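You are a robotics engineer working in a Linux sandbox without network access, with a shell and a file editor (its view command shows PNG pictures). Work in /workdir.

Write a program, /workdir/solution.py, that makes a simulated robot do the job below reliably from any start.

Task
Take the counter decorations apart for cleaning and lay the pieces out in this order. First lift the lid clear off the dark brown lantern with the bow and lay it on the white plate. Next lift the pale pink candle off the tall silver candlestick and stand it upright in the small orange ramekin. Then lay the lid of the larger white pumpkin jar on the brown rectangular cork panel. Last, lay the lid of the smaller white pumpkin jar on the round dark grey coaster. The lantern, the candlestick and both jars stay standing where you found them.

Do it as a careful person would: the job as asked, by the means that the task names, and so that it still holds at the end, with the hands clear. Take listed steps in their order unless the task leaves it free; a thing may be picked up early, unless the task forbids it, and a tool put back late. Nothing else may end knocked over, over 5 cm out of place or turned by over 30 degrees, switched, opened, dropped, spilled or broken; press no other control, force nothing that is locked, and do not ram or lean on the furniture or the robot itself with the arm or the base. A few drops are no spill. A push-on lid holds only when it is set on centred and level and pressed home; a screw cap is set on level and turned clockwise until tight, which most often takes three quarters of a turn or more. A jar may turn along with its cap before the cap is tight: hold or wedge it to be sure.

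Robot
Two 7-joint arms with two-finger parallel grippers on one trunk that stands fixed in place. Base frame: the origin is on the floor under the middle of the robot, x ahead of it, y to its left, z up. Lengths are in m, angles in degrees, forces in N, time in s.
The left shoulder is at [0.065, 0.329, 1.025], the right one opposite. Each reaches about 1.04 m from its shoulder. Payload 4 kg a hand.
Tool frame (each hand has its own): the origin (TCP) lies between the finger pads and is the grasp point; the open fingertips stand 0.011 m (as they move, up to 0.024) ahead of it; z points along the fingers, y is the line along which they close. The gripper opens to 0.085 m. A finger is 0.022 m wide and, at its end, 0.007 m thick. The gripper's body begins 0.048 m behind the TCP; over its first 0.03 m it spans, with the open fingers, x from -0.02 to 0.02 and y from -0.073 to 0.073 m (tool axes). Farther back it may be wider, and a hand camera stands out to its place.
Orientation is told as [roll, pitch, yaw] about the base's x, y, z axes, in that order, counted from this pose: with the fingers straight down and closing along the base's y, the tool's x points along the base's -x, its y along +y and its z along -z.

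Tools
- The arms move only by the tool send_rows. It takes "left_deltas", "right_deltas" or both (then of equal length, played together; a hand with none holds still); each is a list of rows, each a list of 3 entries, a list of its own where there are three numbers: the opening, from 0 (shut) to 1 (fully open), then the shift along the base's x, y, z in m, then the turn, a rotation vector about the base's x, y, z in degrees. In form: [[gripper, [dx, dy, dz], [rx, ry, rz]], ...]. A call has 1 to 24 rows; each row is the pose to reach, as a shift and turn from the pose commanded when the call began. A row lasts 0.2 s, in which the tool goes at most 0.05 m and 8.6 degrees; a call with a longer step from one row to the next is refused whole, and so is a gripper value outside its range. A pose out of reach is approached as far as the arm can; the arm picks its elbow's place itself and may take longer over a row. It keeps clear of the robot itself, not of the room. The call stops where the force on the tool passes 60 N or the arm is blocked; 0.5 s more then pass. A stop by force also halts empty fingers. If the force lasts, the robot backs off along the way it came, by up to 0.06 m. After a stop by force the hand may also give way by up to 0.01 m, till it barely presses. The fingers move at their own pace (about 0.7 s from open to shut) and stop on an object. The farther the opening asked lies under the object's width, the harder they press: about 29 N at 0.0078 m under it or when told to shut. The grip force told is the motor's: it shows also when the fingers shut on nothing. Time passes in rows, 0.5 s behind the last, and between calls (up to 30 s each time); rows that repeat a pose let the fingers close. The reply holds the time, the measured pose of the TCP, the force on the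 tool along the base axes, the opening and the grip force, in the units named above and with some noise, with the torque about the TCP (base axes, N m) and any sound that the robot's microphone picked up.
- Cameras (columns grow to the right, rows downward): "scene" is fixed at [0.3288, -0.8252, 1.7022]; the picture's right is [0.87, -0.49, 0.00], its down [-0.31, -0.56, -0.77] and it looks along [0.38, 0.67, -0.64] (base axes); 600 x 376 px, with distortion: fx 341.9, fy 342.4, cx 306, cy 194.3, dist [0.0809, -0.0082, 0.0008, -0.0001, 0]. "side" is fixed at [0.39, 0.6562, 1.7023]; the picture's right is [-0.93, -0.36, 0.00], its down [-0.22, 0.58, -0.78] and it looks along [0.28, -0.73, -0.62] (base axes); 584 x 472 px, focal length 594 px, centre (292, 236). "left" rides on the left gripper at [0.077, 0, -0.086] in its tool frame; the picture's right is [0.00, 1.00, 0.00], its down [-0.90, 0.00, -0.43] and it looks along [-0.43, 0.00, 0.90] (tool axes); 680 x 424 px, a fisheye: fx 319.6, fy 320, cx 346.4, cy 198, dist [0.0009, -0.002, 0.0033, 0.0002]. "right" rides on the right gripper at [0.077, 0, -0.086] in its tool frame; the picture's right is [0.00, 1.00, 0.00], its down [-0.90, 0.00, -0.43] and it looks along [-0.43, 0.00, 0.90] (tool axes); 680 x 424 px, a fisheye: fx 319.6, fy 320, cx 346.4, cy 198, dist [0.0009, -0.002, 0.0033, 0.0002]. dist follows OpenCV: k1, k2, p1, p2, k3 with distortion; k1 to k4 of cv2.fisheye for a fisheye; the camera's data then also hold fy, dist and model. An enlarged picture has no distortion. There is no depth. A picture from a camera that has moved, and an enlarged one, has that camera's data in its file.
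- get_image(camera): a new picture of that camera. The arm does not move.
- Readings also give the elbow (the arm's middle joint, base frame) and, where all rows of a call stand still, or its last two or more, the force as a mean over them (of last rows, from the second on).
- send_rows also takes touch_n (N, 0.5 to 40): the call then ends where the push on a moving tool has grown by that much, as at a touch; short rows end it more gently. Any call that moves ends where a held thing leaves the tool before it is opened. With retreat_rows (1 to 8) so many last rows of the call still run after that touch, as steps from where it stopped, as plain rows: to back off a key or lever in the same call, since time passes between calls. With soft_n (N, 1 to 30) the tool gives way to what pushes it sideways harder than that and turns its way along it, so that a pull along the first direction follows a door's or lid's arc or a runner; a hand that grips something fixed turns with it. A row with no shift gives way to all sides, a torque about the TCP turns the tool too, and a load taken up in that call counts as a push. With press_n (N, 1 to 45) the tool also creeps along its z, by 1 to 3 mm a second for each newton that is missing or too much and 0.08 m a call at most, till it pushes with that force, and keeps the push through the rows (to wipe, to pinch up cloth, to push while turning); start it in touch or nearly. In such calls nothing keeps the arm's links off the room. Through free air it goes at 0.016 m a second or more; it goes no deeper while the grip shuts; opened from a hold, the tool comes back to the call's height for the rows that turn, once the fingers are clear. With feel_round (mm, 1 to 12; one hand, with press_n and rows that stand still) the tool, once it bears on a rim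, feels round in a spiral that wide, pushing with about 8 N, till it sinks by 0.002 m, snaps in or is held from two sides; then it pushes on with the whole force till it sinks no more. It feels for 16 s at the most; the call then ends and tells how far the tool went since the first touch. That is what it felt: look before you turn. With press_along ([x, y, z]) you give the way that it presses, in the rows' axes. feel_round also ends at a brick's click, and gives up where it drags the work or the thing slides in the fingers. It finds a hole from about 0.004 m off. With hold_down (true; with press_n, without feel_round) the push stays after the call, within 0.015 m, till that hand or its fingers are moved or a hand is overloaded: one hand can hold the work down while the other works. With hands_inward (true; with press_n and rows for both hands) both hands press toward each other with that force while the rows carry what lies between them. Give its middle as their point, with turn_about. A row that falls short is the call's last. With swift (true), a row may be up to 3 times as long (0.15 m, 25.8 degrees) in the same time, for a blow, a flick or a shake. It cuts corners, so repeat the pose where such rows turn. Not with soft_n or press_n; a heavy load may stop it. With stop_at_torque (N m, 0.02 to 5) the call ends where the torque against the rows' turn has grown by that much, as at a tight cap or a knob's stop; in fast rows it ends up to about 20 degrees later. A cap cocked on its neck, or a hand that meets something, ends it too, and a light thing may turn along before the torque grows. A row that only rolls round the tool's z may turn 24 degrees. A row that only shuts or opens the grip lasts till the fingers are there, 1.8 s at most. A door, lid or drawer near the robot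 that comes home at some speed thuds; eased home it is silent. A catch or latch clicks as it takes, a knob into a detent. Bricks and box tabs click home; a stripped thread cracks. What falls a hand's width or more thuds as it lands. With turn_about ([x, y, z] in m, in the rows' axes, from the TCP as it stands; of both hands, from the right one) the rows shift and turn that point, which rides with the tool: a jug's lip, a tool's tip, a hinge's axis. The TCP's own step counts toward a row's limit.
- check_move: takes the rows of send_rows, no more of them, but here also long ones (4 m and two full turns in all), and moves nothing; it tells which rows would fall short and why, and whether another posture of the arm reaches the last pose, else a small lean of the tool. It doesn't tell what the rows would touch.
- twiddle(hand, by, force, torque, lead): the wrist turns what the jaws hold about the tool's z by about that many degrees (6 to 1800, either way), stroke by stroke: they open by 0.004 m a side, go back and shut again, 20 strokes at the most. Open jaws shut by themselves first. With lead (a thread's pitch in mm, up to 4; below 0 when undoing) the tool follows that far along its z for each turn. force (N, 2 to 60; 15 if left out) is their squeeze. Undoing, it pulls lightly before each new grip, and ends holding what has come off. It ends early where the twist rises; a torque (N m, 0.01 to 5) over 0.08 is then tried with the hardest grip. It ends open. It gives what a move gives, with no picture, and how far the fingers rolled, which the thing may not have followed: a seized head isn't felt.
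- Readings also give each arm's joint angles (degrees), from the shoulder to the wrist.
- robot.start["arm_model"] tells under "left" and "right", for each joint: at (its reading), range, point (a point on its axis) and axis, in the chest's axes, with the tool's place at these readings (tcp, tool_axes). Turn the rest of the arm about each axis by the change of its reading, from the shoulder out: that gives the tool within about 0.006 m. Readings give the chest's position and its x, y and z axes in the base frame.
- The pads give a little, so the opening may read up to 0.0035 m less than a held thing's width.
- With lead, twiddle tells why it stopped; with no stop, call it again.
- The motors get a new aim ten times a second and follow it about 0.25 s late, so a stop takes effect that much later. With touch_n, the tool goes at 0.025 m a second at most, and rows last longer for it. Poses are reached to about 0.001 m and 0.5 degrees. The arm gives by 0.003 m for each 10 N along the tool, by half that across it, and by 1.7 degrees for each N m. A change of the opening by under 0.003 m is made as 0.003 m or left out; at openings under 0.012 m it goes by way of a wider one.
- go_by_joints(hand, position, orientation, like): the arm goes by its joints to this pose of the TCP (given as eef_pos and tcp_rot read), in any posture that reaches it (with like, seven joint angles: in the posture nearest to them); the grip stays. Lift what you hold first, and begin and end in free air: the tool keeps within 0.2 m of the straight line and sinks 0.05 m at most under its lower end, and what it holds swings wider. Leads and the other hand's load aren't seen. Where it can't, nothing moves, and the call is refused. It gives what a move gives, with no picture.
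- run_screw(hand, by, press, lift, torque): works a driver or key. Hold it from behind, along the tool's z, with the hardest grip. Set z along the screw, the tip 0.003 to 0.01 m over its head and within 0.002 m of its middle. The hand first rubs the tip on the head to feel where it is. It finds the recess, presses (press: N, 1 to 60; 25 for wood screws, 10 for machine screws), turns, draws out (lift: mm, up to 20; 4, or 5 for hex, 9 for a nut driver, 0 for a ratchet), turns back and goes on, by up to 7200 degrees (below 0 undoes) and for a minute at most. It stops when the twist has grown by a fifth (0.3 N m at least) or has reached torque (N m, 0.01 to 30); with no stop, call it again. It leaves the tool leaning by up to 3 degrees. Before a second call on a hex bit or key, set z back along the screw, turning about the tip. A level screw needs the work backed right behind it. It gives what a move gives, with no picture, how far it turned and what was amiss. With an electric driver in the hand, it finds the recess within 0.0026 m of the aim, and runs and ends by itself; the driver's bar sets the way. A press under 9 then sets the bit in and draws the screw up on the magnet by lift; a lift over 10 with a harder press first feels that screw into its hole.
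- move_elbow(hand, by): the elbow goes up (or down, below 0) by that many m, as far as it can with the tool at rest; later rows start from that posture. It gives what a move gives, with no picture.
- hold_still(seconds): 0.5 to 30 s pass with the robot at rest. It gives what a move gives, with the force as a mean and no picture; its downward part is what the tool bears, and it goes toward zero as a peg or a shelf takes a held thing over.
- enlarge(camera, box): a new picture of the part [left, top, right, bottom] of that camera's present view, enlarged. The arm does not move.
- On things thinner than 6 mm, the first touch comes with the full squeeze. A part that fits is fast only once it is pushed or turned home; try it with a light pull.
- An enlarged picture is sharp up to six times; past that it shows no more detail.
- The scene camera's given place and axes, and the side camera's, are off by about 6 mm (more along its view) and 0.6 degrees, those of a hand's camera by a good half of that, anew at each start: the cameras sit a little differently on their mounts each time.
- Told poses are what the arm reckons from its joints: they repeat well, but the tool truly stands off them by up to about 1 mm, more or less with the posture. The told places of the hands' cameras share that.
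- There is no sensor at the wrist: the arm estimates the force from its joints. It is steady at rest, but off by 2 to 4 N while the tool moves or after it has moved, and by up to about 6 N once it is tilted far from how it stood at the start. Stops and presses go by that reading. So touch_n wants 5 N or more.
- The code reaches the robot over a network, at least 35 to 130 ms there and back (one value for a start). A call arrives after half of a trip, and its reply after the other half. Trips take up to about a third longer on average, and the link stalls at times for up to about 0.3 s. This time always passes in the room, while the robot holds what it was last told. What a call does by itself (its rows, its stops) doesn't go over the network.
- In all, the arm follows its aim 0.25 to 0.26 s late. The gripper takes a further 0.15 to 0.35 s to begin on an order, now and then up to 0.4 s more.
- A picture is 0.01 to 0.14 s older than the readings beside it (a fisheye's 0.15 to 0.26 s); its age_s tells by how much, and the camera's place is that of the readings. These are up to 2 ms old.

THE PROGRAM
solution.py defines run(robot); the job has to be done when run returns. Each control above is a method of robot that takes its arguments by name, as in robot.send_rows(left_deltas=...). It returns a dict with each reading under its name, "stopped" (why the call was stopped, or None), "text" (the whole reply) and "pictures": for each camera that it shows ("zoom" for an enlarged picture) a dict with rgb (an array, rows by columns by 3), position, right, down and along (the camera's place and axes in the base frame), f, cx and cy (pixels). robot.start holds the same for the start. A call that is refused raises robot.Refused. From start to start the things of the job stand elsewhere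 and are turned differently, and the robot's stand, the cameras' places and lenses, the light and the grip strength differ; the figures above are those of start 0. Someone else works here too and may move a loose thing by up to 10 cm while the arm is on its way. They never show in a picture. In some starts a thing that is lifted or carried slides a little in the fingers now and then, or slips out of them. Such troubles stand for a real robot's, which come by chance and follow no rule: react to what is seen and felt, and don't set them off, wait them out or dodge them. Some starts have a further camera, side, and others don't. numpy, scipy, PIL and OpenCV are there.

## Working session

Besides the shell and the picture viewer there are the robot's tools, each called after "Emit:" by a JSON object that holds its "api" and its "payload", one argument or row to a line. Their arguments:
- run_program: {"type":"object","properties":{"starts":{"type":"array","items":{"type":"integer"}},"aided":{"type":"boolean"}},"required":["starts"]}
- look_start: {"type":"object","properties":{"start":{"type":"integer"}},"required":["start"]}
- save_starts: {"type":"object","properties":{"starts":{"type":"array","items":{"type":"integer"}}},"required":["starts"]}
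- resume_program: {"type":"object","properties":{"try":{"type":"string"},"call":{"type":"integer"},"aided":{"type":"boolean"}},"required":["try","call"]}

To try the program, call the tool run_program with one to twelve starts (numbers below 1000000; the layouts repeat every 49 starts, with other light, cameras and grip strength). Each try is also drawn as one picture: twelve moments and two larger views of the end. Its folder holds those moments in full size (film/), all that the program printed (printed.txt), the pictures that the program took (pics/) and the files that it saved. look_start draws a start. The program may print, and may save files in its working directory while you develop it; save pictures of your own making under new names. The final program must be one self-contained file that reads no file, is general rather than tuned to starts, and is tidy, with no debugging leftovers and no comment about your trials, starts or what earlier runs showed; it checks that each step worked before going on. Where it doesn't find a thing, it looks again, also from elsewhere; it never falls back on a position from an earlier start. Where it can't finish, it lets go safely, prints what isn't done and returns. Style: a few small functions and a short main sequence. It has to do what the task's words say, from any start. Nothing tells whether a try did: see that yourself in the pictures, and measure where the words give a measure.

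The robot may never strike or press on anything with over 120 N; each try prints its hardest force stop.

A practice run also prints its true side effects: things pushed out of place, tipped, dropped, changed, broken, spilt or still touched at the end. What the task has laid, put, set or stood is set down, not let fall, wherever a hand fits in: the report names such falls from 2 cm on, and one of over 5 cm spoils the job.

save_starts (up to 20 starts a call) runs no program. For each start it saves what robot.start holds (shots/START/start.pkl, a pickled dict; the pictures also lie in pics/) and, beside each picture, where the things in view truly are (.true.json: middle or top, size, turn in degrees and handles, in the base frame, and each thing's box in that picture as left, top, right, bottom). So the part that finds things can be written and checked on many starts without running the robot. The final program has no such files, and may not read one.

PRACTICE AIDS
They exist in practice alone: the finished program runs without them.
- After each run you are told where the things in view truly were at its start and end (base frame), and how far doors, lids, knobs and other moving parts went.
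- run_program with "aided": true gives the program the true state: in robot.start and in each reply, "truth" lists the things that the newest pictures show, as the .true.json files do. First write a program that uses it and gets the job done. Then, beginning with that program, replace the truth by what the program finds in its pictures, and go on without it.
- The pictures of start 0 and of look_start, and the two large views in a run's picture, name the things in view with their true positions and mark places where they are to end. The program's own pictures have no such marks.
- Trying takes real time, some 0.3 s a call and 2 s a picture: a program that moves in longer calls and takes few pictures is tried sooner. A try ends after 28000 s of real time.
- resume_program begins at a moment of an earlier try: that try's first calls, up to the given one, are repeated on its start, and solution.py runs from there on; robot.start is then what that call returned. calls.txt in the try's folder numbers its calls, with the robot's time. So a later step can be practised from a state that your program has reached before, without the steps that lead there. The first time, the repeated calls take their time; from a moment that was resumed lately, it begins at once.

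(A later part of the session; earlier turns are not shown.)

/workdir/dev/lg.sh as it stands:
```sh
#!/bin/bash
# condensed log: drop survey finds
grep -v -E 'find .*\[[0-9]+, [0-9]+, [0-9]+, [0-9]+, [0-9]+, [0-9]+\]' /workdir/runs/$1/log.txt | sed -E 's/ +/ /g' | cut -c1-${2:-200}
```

Emit:
{"api": "run_program", "payload": {
  "starts": [16,17,18,19,20,22,23,24,25,26,27,28],
  "aided": true
}}

```text
start 16: the program ran to its end; ended at 492 s after 208 calls; force stops 0; side effects: none; picture: runs/029_start16/film.png
truly, at the start (base frame, m): lantern lid middle [0.62, 0.15, 1.154], turned -90.0 degrees; side plate middle [0.6, -0.07, 0.925], turned -90.0 degrees; mauve cone candle middle [0.62, 0.32, 1.265], turned -90.0 degrees; orange ramekin middle [0.91, 0.045, 0.938], turned 103.0 degrees; large pumpkin jar lid middle [0.88, -0.18, 1.131], turned -90.0 degrees; blistered cork panel middle [0.62, -0.26, 0.922], turned 0.0 degrees; small pumpkin jar lid middle [0.85, -0.395, 1.111], turned -90.0 degrees; slate coaster middle [0.573, -0.481, 0.918], turned -161.0 degrees; silver candlestick middle [0.62, 0.32, 1.065], turned -90.0 degrees; brown candle lantern middle [0.612, 0.15, 1.057], turned -90.0 degrees; home catalogue middle [0.618, 0.593, 0.991], turned -96.0 degrees; home catalogue middle [0.619, 0.574, 0.952], turned -86.0 degrees; home catalogue middle [0.63, 0.583, 0.979], turned -90.0 degrees; home catalogue middle [0.632, 0.576, 0.967], turned -89.0 degrees; home catalogue middle [0.624, 0.581, 0.937], turned -86.0 degrees; home catalogue middle [0.62, 0.586, 0.923], turned -95.0 degrees
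truly, at the end (base frame, m): lantern lid middle [0.599, -0.071, 0.952], turned -94.0 degrees; side plate middle [0.6, -0.07, 0.925], turned -90.0 degrees; mauve cone candle middle [0.901, 0.045, 0.969], turned -111.0 degrees; orange ramekin middle [0.91, 0.045, 0.938], turned 103.0 degrees; large pumpkin jar lid middle [0.622, -0.258, 0.961], turned -110.0 degrees; blistered cork panel middle [0.62, -0.26, 0.922], turned 0.0 degrees; small pumpkin jar lid middle [0.578, -0.477, 0.953], turned -135.0 degrees; slate coaster middle [0.573, -0.481, 0.918], turned -161.0 degrees; silver candlestick middle [0.62, 0.32, 1.065], turned -90.0 degrees
truly, parts that move: sewing basket lid turns from 0 (shut) to 100 (open) degrees: -0 at the start, -0 to -0 on the way, -0 at the end; baking cabinet top drawer slides from 0 (shut) to 420 (open) mm: 0 at the start, 0 to 0 on the way, 0 at the end; china cupboard right door turns from 0 (shut) to 100 (open) degrees: 0 at the start, 0 to 0 on the way, 0 at the end
Trouble: the candle is not seen on the ramekin.

start 17: the program ran to its end; ended at 928 s after 410 calls; force stops 0; side effects: none; picture: runs/029_start17/film.png
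truly, at the start (base frame, m): lantern lid middle [0.62, 0.2, 1.154], turned -90.0 degrees; side plate middle [0.562, -0.016, 0.925], turned 87.0 degrees; mauve cone candle middle [0.62, 0.37, 1.265], turned -90.0 degrees; orange ramekin middle [0.785, 0.203, 0.938], turned -148.0 degrees; large pumpkin jar lid middle [0.88, -0.13, 1.131], turned -90.0 degrees; blistered cork panel middle [0.62, -0.21, 0.922], turned 0.0 degrees; small pumpkin jar lid middle [0.85, -0.345, 1.111], turned -90.0 degrees; slate coaster middle [0.567, -0.352, 0.918], turned -56.0 degrees; silver candlestick middle [0.62, 0.37, 1.065], turned -90.0 degrees; brown candle lantern middle [0.612, 0.2, 1.057], turned -90.0 degrees; sewing basket lid middle [0.629, -0.64, 1.094], turned to -0.0 degrees (shut 0.0, open 100.0); home catalogue middle [0.618, 0.643, 0.991], turned -96.0 degrees; home catalogue middle [0.619, 0.624, 0.952], turned -86.0 degrees; home catalogue middle [0.63, 0.633, 0.979], turned -90.0 degrees; home catalogue middle [0.632, 0.626, 0.967], turned -89.0 degrees; wicker sewing basket middle [0.63, -0.64, 0.997], turned -90.0 degrees
truly, at the end (base frame, m): lantern lid middle [0.561, -0.016, 0.952], turned -89.0 degrees; side plate middle [0.562, -0.016, 0.925], turned 87.0 degrees; mauve cone candle middle [0.785, 0.207, 0.969], turned -54.0 degrees; orange ramekin middle [0.785, 0.203, 0.938], turned -148.0 degrees; large pumpkin jar lid middle [0.88, -0.13, 1.131], turned -90.0 degrees; blistered cork panel middle [0.62, -0.21, 0.922], turned 0.0 degrees; small pumpkin jar lid middle [0.85, -0.345, 1.111], turned -90.0 degrees; slate coaster middle [0.567, -0.352, 0.918], turned -56.0 degrees; silver candlestick middle [0.62, 0.37, 1.065], turned -90.0 degrees
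truly, parts that move: sewing basket lid turns from 0 (shut) to 100 (open) degrees: -0 at the start, -0 to -0 on the way, -0 at the end; baking cabinet top drawer slides from 0 (shut) to 420 (open) mm: 0 at the start, 0 to 0 on the way, 0 at the end; china cupboard right door turns from 0 (shut) to 100 (open) degrees: 0 at the start, 0 to 0 on the way, 0 at the end
Trouble: the candle is not seen on the ramekin.
Trouble: the candle is not seen on the ramekin.
Trouble: the candle is not where it was.
Trouble: the candle is not seen on the ramekin.
Trouble: the right arm fell short: out of reach.
Trouble: the candle is not seen on the ramekin.
Not done: the candle has not been laid out on the ramekin.
Not done: the large lid has not been laid out on the cork panel.
Not done: the small lid has not been laid out on the coaster.

start 18: the program ran to its end; ended at 757 s after 325 calls; force stops 0; side effects: none; picture: runs/029_start18/film.png
truly, at the start (base frame, m): lantern lid middle [0.62, 0.2, 1.154], turned -90.0 degrees; side plate middle [0.6, -0.02, 0.925], turned -90.0 degrees; mauve cone candle middle [0.62, 0.37, 1.265], turned -90.0 degrees; orange ramekin middle [0.811, 0.173, 0.938], turned 90.0 degrees; large pumpkin jar lid middle [0.88, -0.13, 1.131], turned -90.0 degrees; blistered cork panel middle [0.578, -0.213, 0.922], turned 3.0 degrees; small pumpkin jar lid middle [0.85, -0.345, 1.111], turned -90.0 degrees; slate coaster middle [0.522, -0.388, 0.918], turned -13.0 degrees; silver candlestick middle [0.62, 0.37, 1.065], turned -90.0 degrees; brown candle lantern middle [0.612, 0.2, 1.057], turned -90.0 degrees; sewing basket lid middle [0.629, -0.64, 1.094], turned to -0.0 degrees (shut 0.0, open 100.0); home catalogue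 middle [0.618, 0.643, 0.991], turned -96.0 degrees; home catalogue middle [0.619, 0.624, 0.952], turned -86.0 degrees; home catalogue middle [0.63, 0.633, 0.979], turned -90.0 degrees; home catalogue middle [0.632, 0.626, 0.967], turned -89.0 degrees; wicker sewing basket middle [0.63, -0.64, 0.997], turned -90.0 degrees
truly, at the end (base frame, m): lantern lid middle [0.599, -0.021, 0.952], turned -93.0 degrees; side plate middle [0.6, -0.02, 0.925], turned -90.0 degrees; mauve cone candle middle [0.81, 0.174, 0.969], turned -75.0 degrees; orange ramekin middle [0.811, 0.173, 0.938], turned 90.0 degrees; large pumpkin jar lid middle [0.577, -0.211, 0.961], turned -114.0 degrees; blistered cork panel middle [0.578, -0.213, 0.922], turned 3.0 degrees; small pumpkin jar lid middle [0.521, -0.382, 0.953], turned -47.0 degrees; slate coaster middle [0.522, -0.387, 0.918], turned -13.0 degrees; silver candlestick middle [0.62, 0.37, 1.065], turned -90.0 degrees
truly, parts that move: sewing basket lid turns from 0 (shut) to 100 (open) degrees: -0 at the start, -0 to -0 on the way, -0 at the end; baking cabinet top drawer slides from 0 (shut) to 420 (open) mm: 0 at the start, 0 to 0 on the way, 0 at the end; china cupboard right door turns from 0 (shut) to 100 (open) degrees: 0 at the start, 0 to 0 on the way, 0 at the end
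Trouble: the candle is not seen on the ramekin.
Trouble: the candle is not seen on the ramekin.
Trouble: there is no room for the right hand.

start 19: the program ran to its end; ended at 307 s after 134 calls; force stops 0; side effects: none; picture: runs/029_start19/film.png
truly, at the start (base frame, m): lantern lid middle [0.62, 0.15, 1.154], turned -90.0 degrees; side plate middle [0.558, -0.083, 0.925], turned -2.0 degrees; mauve cone candle middle [0.62, 0.32, 1.265], turned -90.0 degrees; orange ramekin middle [0.811, 0.136, 0.938], turned 52.0 degrees; large pumpkin jar lid middle [0.88, -0.18, 1.131], turned -90.0 degrees; blistered cork panel middle [0.62, -0.26, 0.922], turned 0.0 degrees; small pumpkin jar lid middle [0.85, -0.395, 1.111], turned -90.0 degrees; slate coaster middle [0.543, -0.436, 0.918], turned 81.0 degrees; silver candlestick middle [0.62, 0.32, 1.065], turned -90.0 degrees; brown candle lantern middle [0.612, 0.15, 1.057], turned -90.0 degrees; home catalogue middle [0.618, 0.593, 0.991], turned -96.0 degrees; home catalogue middle [0.619, 0.574, 0.952], turned -86.0 degrees; home catalogue middle [0.63, 0.583, 0.979], turned -90.0 degrees; home catalogue middle [0.632, 0.576, 0.967], turned -89.0 degrees; home catalogue middle [0.624, 0.581, 0.937], turned -86.0 degrees; home catalogue middle [0.62, 0.586, 0.923], turned -95.0 degrees
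truly, at the end (base frame, m): lantern lid middle [0.554, -0.084, 0.952], turned -88.0 degrees; side plate middle [0.558, -0.083, 0.925], turned -2.0 degrees; mauve cone candle middle [0.814, 0.133, 0.969], turned -66.0 degrees; orange ramekin middle [0.811, 0.136, 0.938], turned 52.0 degrees; large pumpkin jar lid middle [0.625, -0.261, 0.961], turned -109.0 degrees; blistered cork panel middle [0.62, -0.26, 0.922], turned 0.0 degrees; small pumpkin jar lid middle [0.544, -0.433, 0.953], turned -52.0 degrees; slate coaster middle [0.543, -0.435, 0.918], turned 81.0 degrees; silver candlestick middle [0.62, 0.32, 1.065], turned -90.0 degrees
truly, parts that move: sewing basket lid turns from 0 (shut) to 100 (open) degrees: -0 at the start, -0 to -0 on the way, -0 at the end; baking cabinet top drawer slides from 0 (shut) to 420 (open) mm: 0 at the start, 0 to 0 on the way, 0 at the end; china cupboard right door turns from 0 (shut) to 100 (open) degrees: 0 at the start, 0 to 0 on the way, 0 at the end

start 20: the program ran to its end; ended at 305 s after 133 calls; force stops 0; side effects: none; picture: runs/029_start20/film.png
truly, at the start (base frame, m): lantern lid middle [0.62, 0.2, 1.154], turned -90.0 degrees; side plate middle [0.595, -0.009, 0.925], turned 91.0 degrees; mauve cone candle middle [0.62, 0.37, 1.265], turned -90.0 degrees; orange ramekin middle [0.816, 0.101, 0.938], turned 97.0 degrees; large pumpkin jar lid middle [0.88, -0.13, 1.131], turned -90.0 degrees; blistered cork panel middle [0.536, -0.302, 0.922], turned 82.0 degrees; small pumpkin jar lid middle [0.85, -0.345, 1.111], turned -90.0 degrees; slate coaster middle [0.679, -0.337, 0.918], turned 83.0 degrees; silver candlestick middle [0.62, 0.37, 1.065], turned -90.0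 degrees; brown candle lantern middle [0.612, 0.2, 1.057], turned -90.0 degrees; sewing basket lid middle [0.629, -0.64, 1.094], turned to -0.0 degrees (shut 0.0, open 100.0); home catalogue middle [0.618, 0.643, 0.991], turned -96.0 degrees; home catalogue middle [0.619, 0.624, 0.952], turned -86.0 degrees; home catalogue middle [0.63, 0.633, 0.979], turned -90.0 degrees; home catalogue middle [0.632, 0.626, 0.967], turned -89.0 degrees; wicker sewing basket middle [0.63, -0.64, 0.997], turned -90.0 degrees
truly, at the end (base frame, m): lantern lid middle [0.589, -0.01, 0.952], turned -92.0 degrees; side plate middle [0.595, -0.01, 0.925], turned 91.0 degrees; mauve cone candle middle [0.817, 0.103, 0.969], turned -107.0 degrees; orange ramekin middle [0.816, 0.101, 0.938], turned 97.0 degrees; large pumpkin jar lid middle [0.538, -0.298, 0.961], turned -127.0 degrees; blistered cork panel middle [0.536, -0.302, 0.922], turned 82.0 degrees; small pumpkin jar lid middle [0.679, -0.332, 0.953], turned -52.0 degrees; slate coaster middle [0.679, -0.336, 0.918], turned 83.0 degrees; silver candlestick middle [0.62, 0.37, 1.065], turned -90.0 degrees
truly, parts that move: sewing basket lid turns from 0 (shut) to 100 (open) degrees: -0 at the start, -0 to -0 on the way, -0 at the end; baking cabinet top drawer slides from 0 (shut) to 420 (open) mm: 0 at the start, 0 to 0 on the way, 0 at the end; china cupboard right door turns from 0 (shut) to 100 (open) degrees: 0 at the start, 0 to 0 on the way, 0 at the end

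start 22: the program ran to its end; ended at 582 s after 262 calls; force stops 0; side effects: pumpkin jar lid was dropped, not set down; large pumpkin jar lid was let fall 18 cm into its place; picture: runs/029_start22/film.png
truly, at the start (base frame, m): lantern lid middle [0.62, 0.15, 1.154], turned -90.0 degrees; side plate middle [0.557, -0.056, 0.925], turned -86.0 degrees; mauve cone candle middle [0.62, 0.32, 1.265], turned -90.0 degrees; orange ramekin middle [0.958, 0.0, 0.938], turned -175.0 degrees; large pumpkin jar lid middle [0.88, -0.18, 1.131], turned -90.0 degrees; blistered cork panel middle [0.62, -0.26, 0.922], turned 0.0 degrees; small pumpkin jar lid middle [0.85, -0.395, 1.111], turned -90.0 degrees; slate coaster middle [0.679, -0.394, 0.918], turned -92.0 degrees; silver candlestick middle [0.62, 0.32, 1.065], turned -90.0 degrees; brown candle lantern middle [0.612, 0.15, 1.057], turned -90.0 degrees; home catalogue middle [0.618, 0.593, 0.991], turned -96.0 degrees; home catalogue middle [0.619, 0.574, 0.952], turned -86.0 degrees; home catalogue middle [0.63, 0.583, 0.979], turned -90.0 degrees; home catalogue middle [0.632, 0.576, 0.967], turned -89.0 degrees; home catalogue middle [0.624, 0.581, 0.937], turned -86.0 degrees; home catalogue middle [0.62, 0.586, 0.923], turned -95.0 degrees
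truly, at the end (base frame, m): lantern lid middle [0.556, -0.056, 0.952], turned -92.0 degrees; side plate middle [0.557, -0.056, 0.925], turned -86.0 degrees; mauve cone candle middle [0.958, 0.004, 0.969], turned -125.0 degrees; orange ramekin middle [0.958, 0.0, 0.938], turned -176.0 degrees; large pumpkin jar lid middle [0.622, -0.258, 0.961], turned -124.0 degrees; blistered cork panel middle [0.62, -0.26, 0.922], turned 0.0 degrees; small pumpkin jar lid middle [0.679, -0.391, 0.953], turned -62.0 degrees; slate coaster middle [0.679, -0.394, 0.918], turned -92.0 degrees; silver candlestick middle [0.62, 0.32, 1.065], turned -90.0 degrees
truly, parts that move: sewing basket lid turns from 0 (shut) to 100 (open) degrees: -0 at the start, -0 to -0 on the way, -0 at the end; baking cabinet top drawer slides from 0 (shut) to 420 (open) mm: 0 at the start, 0 to 0 on the way, 0 at the end; china cupboard right door turns from 0 (shut) to 100 (open) degrees: 0 at the start, 0 to 0 on the way, 0 at the end
Trouble: the right arm fell short: stopped in row 10 (right hand): the held thing left the tool; the commanded pose is now the measured one.
Trouble: the right arm fell short: stopped in row 5 (right hand): the held thing left the tool; the commanded pose is now the measured one.
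Trouble: the right arm fell short: stopped in row 10 (right hand): the held thing left the tool; the commanded pose is now the measured one.

start 23: the program ran to its end; ended at 307 s after 132 calls; force stops 0; side effects: none; picture: runs/029_start23/film.png
truly, at the start (base frame, m): lantern lid middle [0.62, 0.15, 1.154], turned -90.0 degrees; side plate middle [0.6, -0.07, 0.925], turned -90.0 degrees; mauve cone candle middle [0.62, 0.32, 1.265], turned -90.0 degrees; orange ramekin middle [0.796, 0.133, 0.938], turned -39.0 degrees; large pumpkin jar lid middle [0.88, -0.18, 1.131], turned -90.0 degrees; blistered cork panel middle [0.571, -0.304, 0.922], turned -150.0 degrees; small pumpkin jar lid middle [0.85, -0.395, 1.111], turned -90.0 degrees; slate coaster middle [0.632, -0.48, 0.918], turned -89.0 degrees; silver candlestick middle [0.62, 0.32, 1.065], turned -90.0 degrees; brown candle lantern middle [0.612, 0.15, 1.057], turned -90.0 degrees; home catalogue middle [0.618, 0.593, 0.991], turned -96.0 degrees; home catalogue middle [0.619, 0.574, 0.952], turned -86.0 degrees; home catalogue middle [0.63, 0.583, 0.979], turned -90.0 degrees; home catalogue middle [0.632, 0.576, 0.967], turned -89.0 degrees; home catalogue middle [0.624, 0.581, 0.937], turned -86.0 degrees; home catalogue middle [0.62, 0.586, 0.923], turned -95.0 degrees
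truly, at the end (base frame, m): lantern lid middle [0.6, -0.069, 0.952], turned -95.0 degrees; side plate middle [0.6, -0.07, 0.925], turned -90.0 degrees; mauve cone candle middle [0.795, 0.135, 0.969], turned -57.0 degrees; orange ramekin middle [0.796, 0.133, 0.938], turned -39.0 degrees; large pumpkin jar lid middle [0.573, -0.303, 0.961], turned -122.0 degrees; blistered cork panel middle [0.571, -0.304, 0.922], turned -150.0 degrees; small pumpkin jar lid middle [0.633, -0.477, 0.953], turned -113.0 degrees; slate coaster middle [0.632, -0.48, 0.918], turned -89.0 degrees; silver candlestick middle [0.62, 0.32, 1.065], turned -90.0 degrees
truly, parts that move: sewing basket lid turns from 0 (shut) to 100 (open) degrees: -0 at the start, -0 to -0 on the way, -0 at the end; baking cabinet top drawer slides from 0 (shut) to 420 (open) mm: 0 at the start, 0 to 0 on the way, 0 at the end; china cupboard right door turns from 0 (shut) to 100 (open) degrees: 0 at the start, 0 to 0 on the way, 0 at the end

start 24: the program ran to its end; ended at 897 s after 418 calls; force stops 0; side effects: none; picture: runs/029_start24/film.png
truly, at the start (base frame, m): lantern lid middle [0.62, 0.2, 1.154], turned -90.0 degrees; side plate middle [0.6, -0.02, 0.925], turned -90.0 degrees; mauve cone candle middle [0.62, 0.37, 1.265], turned -90.0 degrees; orange ramekin middle [0.792, 0.061, 0.938], turned 108.0 degrees; large pumpkin jar lid middle [0.88, -0.13, 1.131], turned -90.0 degrees; blistered cork panel middle [0.567, -0.212, 0.922], turned -176.0 degrees; small pumpkin jar lid middle [0.85, -0.345, 1.111], turned -90.0 degrees; slate coaster middle [0.547, -0.417, 0.918], turned 30.0 degrees; silver candlestick middle [0.62, 0.37, 1.065], turned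 -90.0 degrees; brown candle lantern middle [0.612, 0.2, 1.057], turned -90.0 degrees; sewing basket lid middle [0.629, -0.64, 1.094], turned to -0.0 degrees (shut 0.0, open 100.0); home catalogue middle [0.618, 0.643, 0.991], turned -96.0 degrees; home catalogue middle [0.619, 0.624, 0.952], turned -86.0 degrees; home catalogue middle [0.63, 0.633, 0.979], turned -90.0 degrees; home catalogue middle [0.632, 0.626, 0.967], turned -89.0 degrees; wicker sewing basket middle [0.63, -0.64, 0.997], turned -90.0 degrees
truly, at the end (base frame, m): lantern lid middle [0.598, -0.021, 0.952], turned -91.0 degrees; side plate middle [0.6, -0.02, 0.925], turned -90.0 degrees; mauve cone candle middle [0.791, 0.06, 0.969], turned -118.0 degrees; orange ramekin middle [0.792, 0.061, 0.938], turned 108.0 degrees; large pumpkin jar lid middle [0.88, -0.13, 1.131], turned -90.0 degrees; blistered cork panel middle [0.567, -0.212, 0.922], turned -176.0 degrees; small pumpkin jar lid middle [0.85, -0.345, 1.111], turned -90.0 degrees; slate coaster middle [0.547, -0.417, 0.918], turned 30.0 degrees; silver candlestick middle [0.62, 0.37, 1.065], turned -90.0 degrees
truly, parts that move: sewing basket lid turns from 0 (shut) to 100 (open) degrees: -0 at the start, -0 to -0 on the way, -0 at the end; baking cabinet top drawer slides from 0 (shut) to 420 (open) mm: 0 at the start, 0 to 0 on the way, 0 at the end; china cupboard right door turns from 0 (shut) to 100 (open) degrees: 0 at the start, 0 to 0 on the way, 0 at the end
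Trouble: the candle is not seen on the ramekin.
Trouble: the candle does not sit well in the fingers.
Trouble: the candle does not sit well in the fingers.
Trouble: the candle is not seen on the ramekin.
Trouble: the candle is not seen on the ramekin.
Trouble: the candle is not seen on the ramekin.
Not done: the candle has not been laid out on the ramekin.
Not done: the large lid has not been laid out on the cork panel.
Not done: the small lid has not been laid out on the coaster.

start 25: the program ran to its end; ended at 321 s after 133 calls; force stops 0; side effects: none; picture: runs/029_start25/film.png
truly, at the start (base frame, m): lantern lid middle [0.62, 0.2, 1.154], turned -90.0 degrees; side plate middle [0.552, -0.02, 0.925], turned -176.0 degrees; mauve cone candle middle [0.62, 0.37, 1.265], turned -90.0 degrees; orange ramekin middle [0.826, 0.069, 0.938], turned 119.0 degrees; large pumpkin jar lid middle [0.88, -0.13, 1.131], turned -90.0 degrees; blistered cork panel middle [0.62, -0.21, 0.922], turned 0.0 degrees; small pumpkin jar lid middle [0.85, -0.345, 1.111], turned -90.0 degrees; slate coaster middle [0.549, -0.378, 0.918], turned -177.0 degrees; silver candlestick middle [0.62, 0.37, 1.065], turned -90.0 degrees; brown candle lantern middle [0.612, 0.2, 1.057], turned -90.0 degrees; sewing basket lid middle [0.629, -0.64, 1.094], turned to -0.0 degrees (shut 0.0, open 100.0); home catalogue middle [0.618, 0.643, 0.991], turned -96.0 degrees; home catalogue middle [0.619, 0.624, 0.952], turned -86.0 degrees; home catalogue middle [0.63, 0.633, 0.979], turned -90.0 degrees; home catalogue middle [0.632, 0.626, 0.967], turned -89.0 degrees; wicker sewing basket middle [0.63, -0.64, 0.997], turned -90.0 degrees
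truly, at the end (base frame, m): lantern lid middle [0.551, -0.019, 0.952], turned -88.0 degrees; side plate middle [0.552, -0.02, 0.925], turned -176.0 degrees; mauve cone candle middle [0.829, 0.073, 0.969], turned -120.0 degrees; orange ramekin middle [0.826, 0.069, 0.938], turned 118.0 degrees; large pumpkin jar lid middle [0.623, -0.207, 0.961], turned -109.0 degrees; blistered cork panel middle [0.62, -0.21, 0.922], turned 0.0 degrees; small pumpkin jar lid middle [0.55, -0.375, 0.953], turned -51.0 degrees; slate coaster middle [0.549, -0.378, 0.918], turned -177.0 degrees; silver candlestick middle [0.62, 0.37, 1.065], turned -90.0 degrees
truly, parts that move: sewing basket lid turns from 0 (shut) to 100 (open) degrees: -0 at the start, -0 to -0 on the way, -0 at the end; baking cabinet top drawer slides from 0 (shut) to 420 (open) mm: 0 at the start, 0 to 0 on the way, 0 at the end; china cupboard right door turns from 0 (shut) to 100 (open) degrees: 0 at the start, 0 to 0 on the way, 0 at the end

start 26: the program ran to its end; ended at 857 s after 382 calls; force stops 0; side effects: none; picture: runs/029_start26/film.png
truly, at the start (base frame, m): lantern lid middle [0.62, 0.2, 1.154], turned -90.0 degrees; side plate middle [0.6, -0.02, 0.925], turned -90.0 degrees; mauve cone candle middle [0.62, 0.37, 1.265], turned -90.0 degrees; orange ramekin middle [0.816, 0.2, 0.938], turned -79.0 degrees; large pumpkin jar lid middle [0.88, -0.13, 1.131], turned -90.0 degrees; blistered cork panel middle [0.62, -0.21, 0.922], turned 0.0 degrees; small pumpkin jar lid middle [0.85, -0.345, 1.111], turned -90.0 degrees; slate coaster middle [0.621, -0.342, 0.918], turned 16.0 degrees; silver candlestick middle [0.62, 0.37, 1.065], turned -90.0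 degrees; brown candle lantern middle [0.612, 0.2, 1.057], turned -90.0 degrees; sewing basket lid middle [0.629, -0.64, 1.094], turned to -0.0 degrees (shut 0.0, open 100.0); home catalogue middle [0.618, 0.643, 0.991], turned -96.0 degrees; home catalogue middle [0.619, 0.624, 0.952], turned -86.0 degrees; home catalogue middle [0.63, 0.633, 0.979], turned -90.0 degrees; home catalogue middle [0.632, 0.626, 0.967], turned -89.0 degrees; wicker sewing basket middle [0.63, -0.64, 0.997], turned -90.0 degrees
truly, at the end (base frame, m): lantern lid middle [0.599, -0.02, 0.952], turned -92.0 degrees; side plate middle [0.6, -0.02, 0.925], turned -90.0 degrees; mauve cone candle middle [0.818, 0.2, 0.969], turned -74.0 degrees; orange ramekin middle [0.816, 0.2, 0.938], turned -79.0 degrees; large pumpkin jar lid middle [0.624, -0.211, 0.961], turned -104.0 degrees; blistered cork panel middle [0.62, -0.21, 0.922], turned 0.0 degrees; small pumpkin jar lid middle [0.621, -0.339, 0.953], turned -56.0 degrees; slate coaster middle [0.621, -0.341, 0.918], turned 16.0 degrees; silver candlestick middle [0.62, 0.37, 1.065], turned -90.0 degrees
truly, parts that move: sewing basket lid turns from 0 (shut) to 100 (open) degrees: -0 at the start, -0 to -0 on the way, -0 at the end; baking cabinet top drawer slides from 0 (shut) to 420 (open) mm: 0 at the start, 0 to 0 on the way, 0 at the end; china cupboard right door turns from 0 (shut) to 100 (open) degrees: 0 at the start, 0 to 0 on the way, 0 at the end
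Trouble: the candle is not seen on the ramekin.
Trouble: the candle is not seen on the ramekin.
Trouble: the candle is not seen on the ramekin.

start 27: the program ran to its end; ended at 1176 s after 526 calls; force stops 0; side effects: pumpkin jar lid was dropped, not set down; picture: runs/029_start27/film.png
truly, at the start (base frame, m): lantern lid middle [0.62, 0.2, 1.154], turned -90.0 degrees; side plate middle [0.593, -0.013, 0.925], turned 13.0 degrees; mauve cone candle middle [0.62, 0.37, 1.265], turned -90.0 degrees; orange ramekin middle [0.814, 0.076, 0.938], turned -124.0 degrees; large pumpkin jar lid middle [0.88, -0.13, 1.131], turned -90.0 degrees; blistered cork panel middle [0.62, -0.21, 0.922], turned 0.0 degrees; small pumpkin jar lid middle [0.85, -0.345, 1.111], turned -90.0 degrees; slate coaster middle [0.622, -0.415, 0.918], turned 131.0 degrees; silver candlestick middle [0.62, 0.37, 1.065], turned -90.0 degrees; brown candle lantern middle [0.612, 0.2, 1.057], turned -90.0 degrees; sewing basket lid middle [0.629, -0.64, 1.094], turned to -0.0 degrees (shut 0.0, open 100.0); home catalogue middle [0.618, 0.643, 0.991], turned -96.0 degrees; home catalogue middle [0.619, 0.624, 0.952], turned -86.0 degrees; home catalogue middle [0.63, 0.633, 0.979], turned -90.0 degrees; home catalogue middle [0.632, 0.626, 0.967], turned -89.0 degrees; wicker sewing basket middle [0.63, -0.64, 0.997], turned -90.0 degrees
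truly, at the end (base frame, m): lantern lid middle [0.593, -0.013, 0.952], turned -91.0 degrees; side plate middle [0.593, -0.013, 0.925], turned 13.0 degrees; mauve cone candle middle [0.815, 0.077, 0.969], turned -119.0 degrees; orange ramekin middle [0.814, 0.076, 0.938], turned -124.0 degrees; large pumpkin jar lid middle [0.624, -0.209, 0.961], turned -105.0 degrees; blistered cork panel middle [0.62, -0.21, 0.922], turned 0.0 degrees; small pumpkin jar lid middle [0.618, -0.38, 0.946], turned -80.0 degrees; slate coaster middle [0.622, -0.416, 0.918], turned 131.0 degrees; silver candlestick middle [0.62, 0.37, 1.065], turned -90.0 degrees
truly, parts that move: sewing basket lid turns from 0 (shut) to 100 (open) degrees: -0 at the start, -0 to -0 on the way, -0 at the end; baking cabinet top drawer slides from 0 (shut) to 420 (open) mm: 0 at the start, 0 to 0 on the way, 0 at the end; china cupboard right door turns from 0 (shut) to 100 (open) degrees: 0 at the start, 0 to 0 on the way, 0 at the end; kitchen scale tare button slides from 0 (shut) to 2 (open) mm: -0 at the start, -0 to -0 on the way, -0 at the end
Trouble: the right arm fell short: stopped in row 4 (right hand): the held thing left the tool; the commanded pose is now the measured one.
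Trouble: the small lid is not to be seen.
Trouble: the small lid is not to be seen.
Trouble: the small lid is not to be seen.
Trouble: the small lid is not to be seen.
Trouble: the small lid is not to be seen.
Not done: the small lid has not been laid out on the coaster.

start 28: the program ran to its end; ended at 465 s after 207 calls; force stops 0; side effects: none; picture: runs/029_start28/film.png
truly, at the start (base frame, m): lantern lid middle [0.62, 0.2, 1.154], turned -90.0 degrees; side plate middle [0.624, 0.003, 0.925], turned 174.0 degrees; mauve cone candle middle [0.62, 0.37, 1.265], turned -90.0 degrees; orange ramekin middle [0.845, 0.135, 0.938], turned -6.0 degrees; large pumpkin jar lid middle [0.88, -0.13, 1.131], turned -90.0 degrees; blistered cork panel middle [0.602, -0.225, 0.922], turned -18.0 degrees; small pumpkin jar lid middle [0.85, -0.345, 1.111], turned -90.0 degrees; slate coaster middle [0.584, -0.418, 0.918], turned 129.0 degrees; silver candlestick middle [0.62, 0.37, 1.065], turned -90.0 degrees; brown candle lantern middle [0.612, 0.2, 1.057], turned -90.0 degrees; sewing basket lid middle [0.629, -0.64, 1.094], turned to -0.0 degrees (shut 0.0, open 100.0); home catalogue middle [0.618, 0.643, 0.991], turned -96.0 degrees; home catalogue middle [0.619, 0.624, 0.952], turned -86.0 degrees; home catalogue middle [0.63, 0.633, 0.979], turned -90.0 degrees; home catalogue middle [0.632, 0.626, 0.967], turned -89.0 degrees; wicker sewing basket middle [0.63, -0.64, 0.997], turned -90.0 degrees
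truly, at the end (base frame, m): lantern lid middle [0.624, 0.003, 0.952], turned -86.0 degrees; side plate middle [0.624, 0.003, 0.925], turned 174.0 degrees; mauve cone candle middle [0.846, 0.135, 0.969], turned -102.0 degrees; orange ramekin middle [0.845, 0.135, 0.938], turned -6.0 degrees; large pumpkin jar lid middle [0.604, -0.224, 0.961], turned -113.0 degrees; blistered cork panel middle [0.602, -0.225, 0.922], turned -18.0 degrees; small pumpkin jar lid middle [0.583, -0.42, 0.953], turned -136.0 degrees; slate coaster middle [0.584, -0.418, 0.918], turned 129.0 degrees; silver candlestick middle [0.62, 0.37, 1.065], turned -90.0 degrees
truly, parts that move: sewing basket lid turns from 0 (shut) to 100 (open) degrees: -0 at the start, -0 to -0 on the way, -0 at the end; baking cabinet top drawer slides from 0 (shut) to 420 (open) mm: 0 at the start, 0 to 0 on the way, 0 at the end; china cupboard right door turns from 0 (shut) to 100 (open) degrees: 0 at the start, 0 to 0 on the way, 0 at the end
Trouble: the candle is not seen on the ramekin.
```

```bash
cd /workdir/dev && grep -h -E 'find candle .* reach 0.04' /workdir/runs/029*/log.txt | sed -E 's/ +/ /g'; echo; ./lg.sh 029_start22 230 | tail -n +22
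```

```text
 73 39 find candle [15, 16] reach 0.04 NO q 0.20 err [34.6 43.3 -4. ]
146 64 find candle [32, 33] reach 0.04 ok q 0.50 err [-0.4 -0.4 0. ]
 73 36 find candle [15, 16] reach 0.04 NO q 0.19 err [ 16.1 -33.1 0. ]
147 62 find candle [32, 33] reach 0.04 NO q 0.24 err [ 9.2 -20.2 0. ]
275 104 find candle [62, 63] reach 0.04 NO q 0.24 err [ 12.6 -27.7 -4. ]
405 146 find candle [92, 93] reach 0.04 NO q 0.23 err [ 15.9 -32.5 -4. ]
 73 39 find candle [15, 16] reach 0.04 NO q 0.22 err [ 7.6 -16.4 0. ]
147 64 find candle [32, 33] reach 0.04 NO q 0.22 err [0.9 0.4 0. ]
264 103 find candle [59, 60] reach 0.04 ok q 0.31 err [0.3 0.8 0. ]
 73 37 find candle [15, 16] reach 0.04 ok q 0.51 err [0.5 1.9 0. ]
 73 39 find candle [15, 16] reach 0.04 ok q 0.49 err [-0.3 -0.9 0. ]
 73 38 find candle [15, 16] reach 0.04 ok q 0.32 err [ 0.9 -0.2 0. ]
 73 39 find candle [15, 16] reach 0.04 ok q 0.51 err [-1. -0.4 0. ]
 73 39 find candle [15, 16] reach 0.04 NO q 0.24 err [0. 0.6 0. ]
268 105 find candle [58, 59] reach 0.04 NO q 0.20 err [ 1.6 -2.8 0. ]
341 126 find candle [75, 76] reach 0.04 NO q 0.21 err [-0. 0.7 0. ]
414 151 find candle [92, 93] reach 0.04 NO q 0.26 err [-0.3 0.1 0. ]
 73 39 find candle [15, 16] reach 0.04 ok q 0.62 err [1.6 0.8 0. ]
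 73 37 find candle [15, 16] reach 0.04 NO q 0.21 err [ 17.6 -27.6 0. ]
156 62 find candle [34, 35] reach 0.04 NO q 0.21 err [ 17.9 -29.2 0. ]
238 85 find candle [53, 54] reach 0.04 NO q 0.22 err [ 18.8 -30. -4. ]
321 110 find candle [72, 73] reach 0.04 ok q 0.31 err [-1.2 2.7 0. ]
 73 40 find candle [15, 16] reach 0.04 ok q 0.28 err [ 0.1 -1.2 0. ]
 73 41 find candle [15, 16] reach 0.04 NO q 0.23 err [ 7.5 -19.8 0. ]
148 67 find candle [32, 33] reach 0.04 ok q 0.31 err [-0.1 0.2 0. ]

 58 36 choose left None [-55.206 39.298 0.477] gap 0.034
 58 38 travel left [ 0.772 0.266 1.145 -55.206 64.702] gap 0.031
 61 38 find ramekin [13] reach 0.11 ok q 0.45 err [-0.9 2.2 0. ]
 64 38 find ramekin [14] reach 0.11 ok q 0.40 err [-0.8 2.1 0. ]
 67 38 stopped stopped in row 13 (right hand): the force on the tool changed by as much as was 
 67 38 touch True dz 1.2 w 0.0248
 73 38 find candle [15, 16] reach 0.04 ok q 0.32 err [ 0.9 -0.2 0. ]
 73 40 travel left [ 0.3 0.33 1.3 0. 60. ] gap 0.033
 75 40 travel right [ 0.3 -0.33 1.3 0. 60. ] gap 0.039
 79 41 choose right large lid [-6.26 70. ] gap 0.035
 79 41 travel right [ 0.791 -0.172 1.208 -6.26 70. ] gap 0.040
 82 41 confirm large lid 17 ok q 0.39 err [-1.5 0.1 0. ]
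 85 42 HOLD large lid [-0.023 0. 0.0174] tilt 6.0 w 0.0221 0.0231 tcp [ 0.8716 -0.1797 1.2066 -6.3855 70.0113]
 85 42 choose right cork panel [-33.623 0.029 -0.001 0. 3.605] gap 0.022
 85 43 travel right [ 0.606 -0.252 1.151 -33.623 70.029] minx 0.61 maxz 1.21 gap 0.035
 86 43 HOLD large lid [-0.1798 -0.0218 0.0951] tilt 0.0 w 0.0 0.0231 tcp [ 0.6216 -0.2442 1.1621 -31.1984 70.4089]
 86 43 SOUND ['heard: thud', 'stopped in row 10 (right hand): the held thing left the tool; the commanded pose is now the measured one']
 86 43 stopped stopped in row 10 (right hand): the held thing left the tool; the commanded pose
 86 43 PRINT Trouble: the right arm fell short: stopped in row 10 (right hand): the held thing left the tool; the commanded pose is now the measured one.
 86 44 travel left [ 0.3 0.33 1.3 0. 60. ] gap 0.173
 89 44 travel right [ 0.3 -0.33 1.3 0. 60. ] gap 0.162
113 55 choose right None [-21.621 55.701 0.28 ] gap 0.093
113 56 travel right [ 0.524 -0.187 1.077 -21.621 48.299] gap 0.093
116 56 choose right None [59.854 55.649 0.28 ] gap 0.096
116 57 travel right [ 0.586 -0.366 1.076 59.854 48.351] gap 0.093
119 57 travel right [ 0.3 -0.33 1.3 0. 60. ] gap 0.061
121 58 find large lid [24, 25] reach 0.22 ok q 0.59 err [-0.8 -0.8 0. ]
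122 59 choose right large lid [-9.649 55. ] gap 0.044
122 60 travel right [ 0.584 -0.227 1.063 -9.649 55. ] gap 0.076
125 60 confirm large lid 26 ok q 0.54 err [-1.2 -0.3 0. ]
128 60 HOLD large lid [-0.024 -0.0005 0.0209] tilt 6.0 w 0.0221 0.0231 tcp [ 0.6567 -0.2387 1.0396 -9.7545 54.9035]
128 60 choose right cork panel [-18.608 -0.03 0. 0.001 4.654] gap 0.023
128 61 travel right [ 0.608 -0.257 1.155 -18.608 54.97 ] minx 0.61 maxz 1.15 gap 0.047
129 61 HOLD large lid [-0.1427 0.0006 0.1246] tilt 0.0 w 0.0 0.0231 tcp [ 0.6106 -0.2562 1.1494 -18.2085 55.002 ]
129 61 SOUND ['stopped in row 5 (right hand): the held thing left the tool; the commanded pose is now the measured one']
129 61 stopped stopped in row 5 (right hand): the held thing left the tool; the commanded pose 
129 61 PRINT Trouble: the right arm fell short: stopped in row 5 (right hand): the held thing left the tool; the commanded pose is now the measured one.
129 61 travel left [ 0.3 0.33 1.3 0. 60. ] gap 0.171
132 62 travel right [ 0.3 -0.33 1.3 0. 60. ] gap 0.170
156 73 choose right None [-29.615 55.609 0.28 ] gap 0.097
156 73 travel right [ 0.504 -0.192 1.076 -29.615 48.391] gap 0.097
159 74 choose right None [53.68 55.495 0.28 ] gap 0.100
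159 75 travel right [ 0.544 -0.38 1.076 53.68 48.505] gap 0.098
162 75 travel right [ 0.3 -0.33 1.3 0. 60. ] gap 0.083
164 76 find large lid [33, 34] reach 0.22 ok q 0.57 err [-0.7 -0.4 0. ]
165 77 choose right large lid [-12.915 55. ] gap 0.044
165 77 travel right [ 0.556 -0.246 1.063 -12.915 55. ] gap 0.076
168 77 confirm large lid 35 ok q 0.54 err [-1. 0.3 0. ]
170 77 MOVED send_rows large lid [ 0.63 -0.262 0.93 -114. 0. 0.961] -> [ 0.631 -0.259 0.93 -115. 1. 0.961] L [ 0.2999 0.3301 1.2998 -0.0135 59.9 ] R [ 0.6273 -0.2611 0.9919 -12.8899 55.1014]
171 77 HOLD large lid [-0.0641 0.0035 0.0458] tilt 0.0 w 0.0 0.0229 tcp [ 0.6281 -0.2614 1.0398 -12.9 55. ]
171 77 SOUND ['stopped in row 10 (right hand): the held thing left the tool; the commanded pose is now the measured one']
171 77 stopped stopped in row 10 (right hand): the held thing left the tool; the commanded pose
171 77 PRINT Trouble: the right arm fell short: stopped in row 10 (right hand): the held thing left the tool; the commanded pose is now the measured one.
171 77 travel left [ 0.3 0.33 1.3 0. 60. ] gap 0.173
174 78 travel right [ 0.3 -0.33 1.3 0. 60. ] gap 0.031
198 89 choose right None [-29.18 55.476 0.28 ] gap 0.099
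198 90 travel right [ 0.501 -0.194 1.076 -29.18 48.524] gap 0.099
201 90 choose right None [54.021 55.655 0.28 ] gap 0.099
201 91 travel right [ 0.543 -0.383 1.076 54.021 48.345] gap 0.099
204 91 travel right [ 0.3 -0.33 1.3 0. 60. ] gap 0.068
206 92 find large lid [42, 43] reach 0.22 ok q 0.56 err [-0.5 -0.4 0. ]
207 93 choose right large lid [-13.19 55. ] gap 0.044
207 93 travel right [ 0.554 -0.248 1.063 -13.19 55. ] gap 0.076
210 93 confirm large lid 44 ok q 0.54 err [-0.6 0.2 0. ]
212 93 MOVED send_rows large lid [ 0.628 -0.265 0.93 -120. 0. 0.961] -> [ 0.629 -0.262 0.93 -120. 0. 0.961] L [ 0.3 0.3298 1.3 0.0475 60.3007] R [ 0.6261 -0.264 0.9926 -13.5431 55.2035]
213 93 HOLD large lid [-0.0245 -0.0007 0.021 ] tilt 7.0 w 0.0208 0.0225 tcp [ 0.6258 -0.2637 1.0401 -13.0192 55.0054]
213 94 choose right cork panel [-17.086 -0.001 0. -0. 0. ] gap 0.022
213 95 travel right [ 0.62 -0.26 1.156 -17.086 54.999] minx 0.62 maxz 1.16 gap 0.057
214 95 choose left None [-59.947 35. 0.312] gap 0.048
214 97 travel left [ 0.519 -0.085 1.036 -59.947 69. ] gap 0.046
217 97 find cork panel [45] reach 0.11 ok q 0.95 err [-0. 0.7 0. ]
218 97 HOLD large lid [-0.0277 0.0006 0.0225] tilt 7.0 w 0.0208 0.0225 tcp [ 0.6198 -0.2578 1.0256 -17.3364 54.9002]
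220 97 find cork panel [46] reach 0.11 ok q 0.59 err [0.3 0.8 0. ]
222 97 stopped stopped in row 3 (right hand): the force on the tool changed by as much as was a
222 97 touch True dz 11.1 w 0.0208
223 97 HOLD large lid [-0.0338 -0.0007 0.0263] tilt 0.0 w 0.0407 0.0225 tcp [ 0.6197 -0.2581 1.0038 -17.1181 55.0001]
228 98 find large lid [47, 48] reach 0.04 ok q 0.49 err [-0.6 0. 0. ]
228 99 travel left [ 0.3 0.33 1.3 0. 60. ] gap 0.044
230 99 travel right [ 0.3 -0.33 1.3 0. 60. ] gap 0.171
233 100 choose right small lid [-5.428 66.626] gap 0.041
233 101 travel right [ 0.764 -0.389 1.194 -5.428 66.626] gap 0.057
236 102 confirm small lid 49 ok q 0.36 err [-0.9 -0.5 0. ]
239 102 HOLD small lid [-0.0236 -0.0006 0.0173] tilt 6.0 w 0.0221 0.0231 tcp [ 0.8436 -0.3949 1.1875 -5.1415 66.4018]
239 102 choose right coaster [20.189 -0.01 -0. -0. 21.505] gap 0.015
239 103 travel right [ 0.629 -0.414 1.127 20.189 66.616] minx 0.63 maxz 1.19 gap 0.046
240 104 choose left None [-62.594 37.685 0.497] gap 0.058
240 105 travel left [ 0.52 -0.089 1.151 -62.594 66.315] gap 0.052
243 105 find coaster [50] reach 0.11 ok q 1.14 err [-0.6 1.9 0. ]
246 105 find coaster [51] reach 0.11 NO q 0.38 err [0.1 1.6 0. ]
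248 105 stopped stopped in row 4 (right hand): the force on the tool changed by as much as was a
248 105 touch True dz 4.9 w 0.0216
249 105 HOLD small lid [-0.0279 -0.0006 0.0186] tilt 0.0 w 0.0416 0.0231 tcp [ 0.6736 -0.3938 0.986 20.2589 66.6009]
254 106 find small lid [52, 53] reach 0.04 ok q 0.41 err [-1.2 -0.6 0. ]
254 107 travel left [ 0.3 0.33 1.3 0. 60. ] gap 0.051
256 108 travel right [ 0.3 -0.33 1.3 0. 60. ] gap 0.068
258 109 travel right [ 0.3 -0.33 1.3 0. 60. ] gap 0.172
260 109 travel left [ 0.3 0.33 1.3 0. 60. ] gap 0.173
```

```bash
cd /workdir/runs && ls 018_start0 | head -30; for r in 018_start0 019_start0 020_start0 021_start0 023_start0 024_start1 024_start55 025_start1 025_start62 024_start59 024_start53 024_start62; do echo "== $r"; grep -h -E 'SOUND|PRINT|DROP|w 0.0 ' $r/log.txt | sed -E 's/ +/ /g' | cut -c1-170 | head -8; done
```

```text
calls.txt
film
film.png
log.txt
pics
printed.txt
shot_01.pkl
shot_02.pkl
solution.py
== 018_start0
== 019_start0
== 020_start0
== 021_start0
== 023_start0
 84 36 HOLD large lid [-0.0562 0.0068 0.0326] tilt 0.0 w 0.0 tcp [ 0.9222 -0.1804 1.1951 4.9206 68.9107]
 84 36 SOUND ['stopped in row 8 (right hand): the held thing left the tool; the commanded pose is now the measured one']
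 84 36 PRINT Trouble: the right arm fell short: stopped in row 8 (right hand): the held thing left the tool; the commanded pose is now the measured one.
== 024_start1
 57 34 PRINT Trouble: the candle does not sit well in the fingers.
 62 35 PRINT Trouble: the right arm fell short: out of reach.
 67 35 PRINT Trouble: the right arm fell short: stopped in row 2 (right hand): the arm was blocked; the commanded pose is now the measured one.
 72 36 PRINT Trouble: the right arm fell short: out of reach.
 76 36 PRINT Trouble: the right arm fell short: out of reach.
 80 37 PRINT Trouble: the right arm fell short: out of reach.
 80 37 PRINT Not done: the candle is not on the ramekin.
 80 37 PRINT Not done: the large lid is not on the cork panel.
== 024_start55
 31 29 SOUND ['stopped in row 9 (left hand): the held thing left the tool; the commanded pose is now the measured one']
 31 29 PRINT Trouble: the left arm fell short: stopped in row 9 (left hand): the held thing left the tool; the commanded pose is now the measured one.
== 025_start1
 36 29 HOLD lantern lid [-0.0303 -0.0004 0.0703] tilt 1.0 w 0.0 0.0432 tcp [ 0.6012 -0.0665 1.0286 -4.5595 23.9001]
 36 29 SOUND ['stopped in row 7 (left hand): the held thing left the tool; the commanded pose is now the measured one']
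 36 29 PRINT Trouble: the left arm fell short: stopped in row 7 (left hand): the held thing left the tool; the commanded pose is now the measured one.
158 67 HOLD small lid [-0.0644 0.0011 0.0359] tilt 0.0 w 0.0 0.0224 tcp [ 0.8443 -0.3965 1.1844 -5.4725 66.2084]
158 67 SOUND ['stopped in row 10 (right hand): the held thing left the tool; the commanded pose is now the measured one']
158 67 PRINT Trouble: the right arm fell short: stopped in row 10 (right hand): the held thing left the tool; the commanded pose is now the measured one.
== 025_start62
== 024_start59
== 024_start53
 36 30 SOUND ['stopped in row 7 (left hand): the held thing left the tool; the commanded pose is now the measured one']
 36 30 PRINT Trouble: the left arm fell short: stopped in row 7 (left hand): the held thing left the tool; the commanded pose is now the measured one.
 63 40 PRINT Trouble: the lantern lid is not to be seen.
 89 49 PRINT Trouble: the lantern lid is not to be seen.
115 58 PRINT Trouble: the lantern lid is not to be seen.
141 68 PRINT Trouble: the lantern lid is not to be seen.
167 77 PRINT Trouble: the lantern lid is not to be seen.
167 77 PRINT Not done: the lantern lid is not on the plate.
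== 024_start62
110 48 HOLD small lid [-0.2436 -0.0162 0.057 ] tilt 6.0 w 0.0 tcp [ 0.8021 -0.3909 1.1993 2. 68.2 ]
110 48 SOUND ['heard: thud', 'stopped in row 5 (right hand): the held thing left the tool; the commanded pose is now the measured one']
110 48 PRINT Trouble: the right arm fell short: stopped in row 5 (right hand): the held thing left the tool; the commanded pose is now the measured one.
137 58 PRINT Trouble: the small lid is not to be seen.
163 67 PRINT Trouble: the small lid is not to be seen.
189 75 PRINT Trouble: the small lid is not to be seen.
215 84 PRINT Trouble: the small lid is not to be seen.
241 93 PRINT Trouble: the small lid is not to be seen.
```

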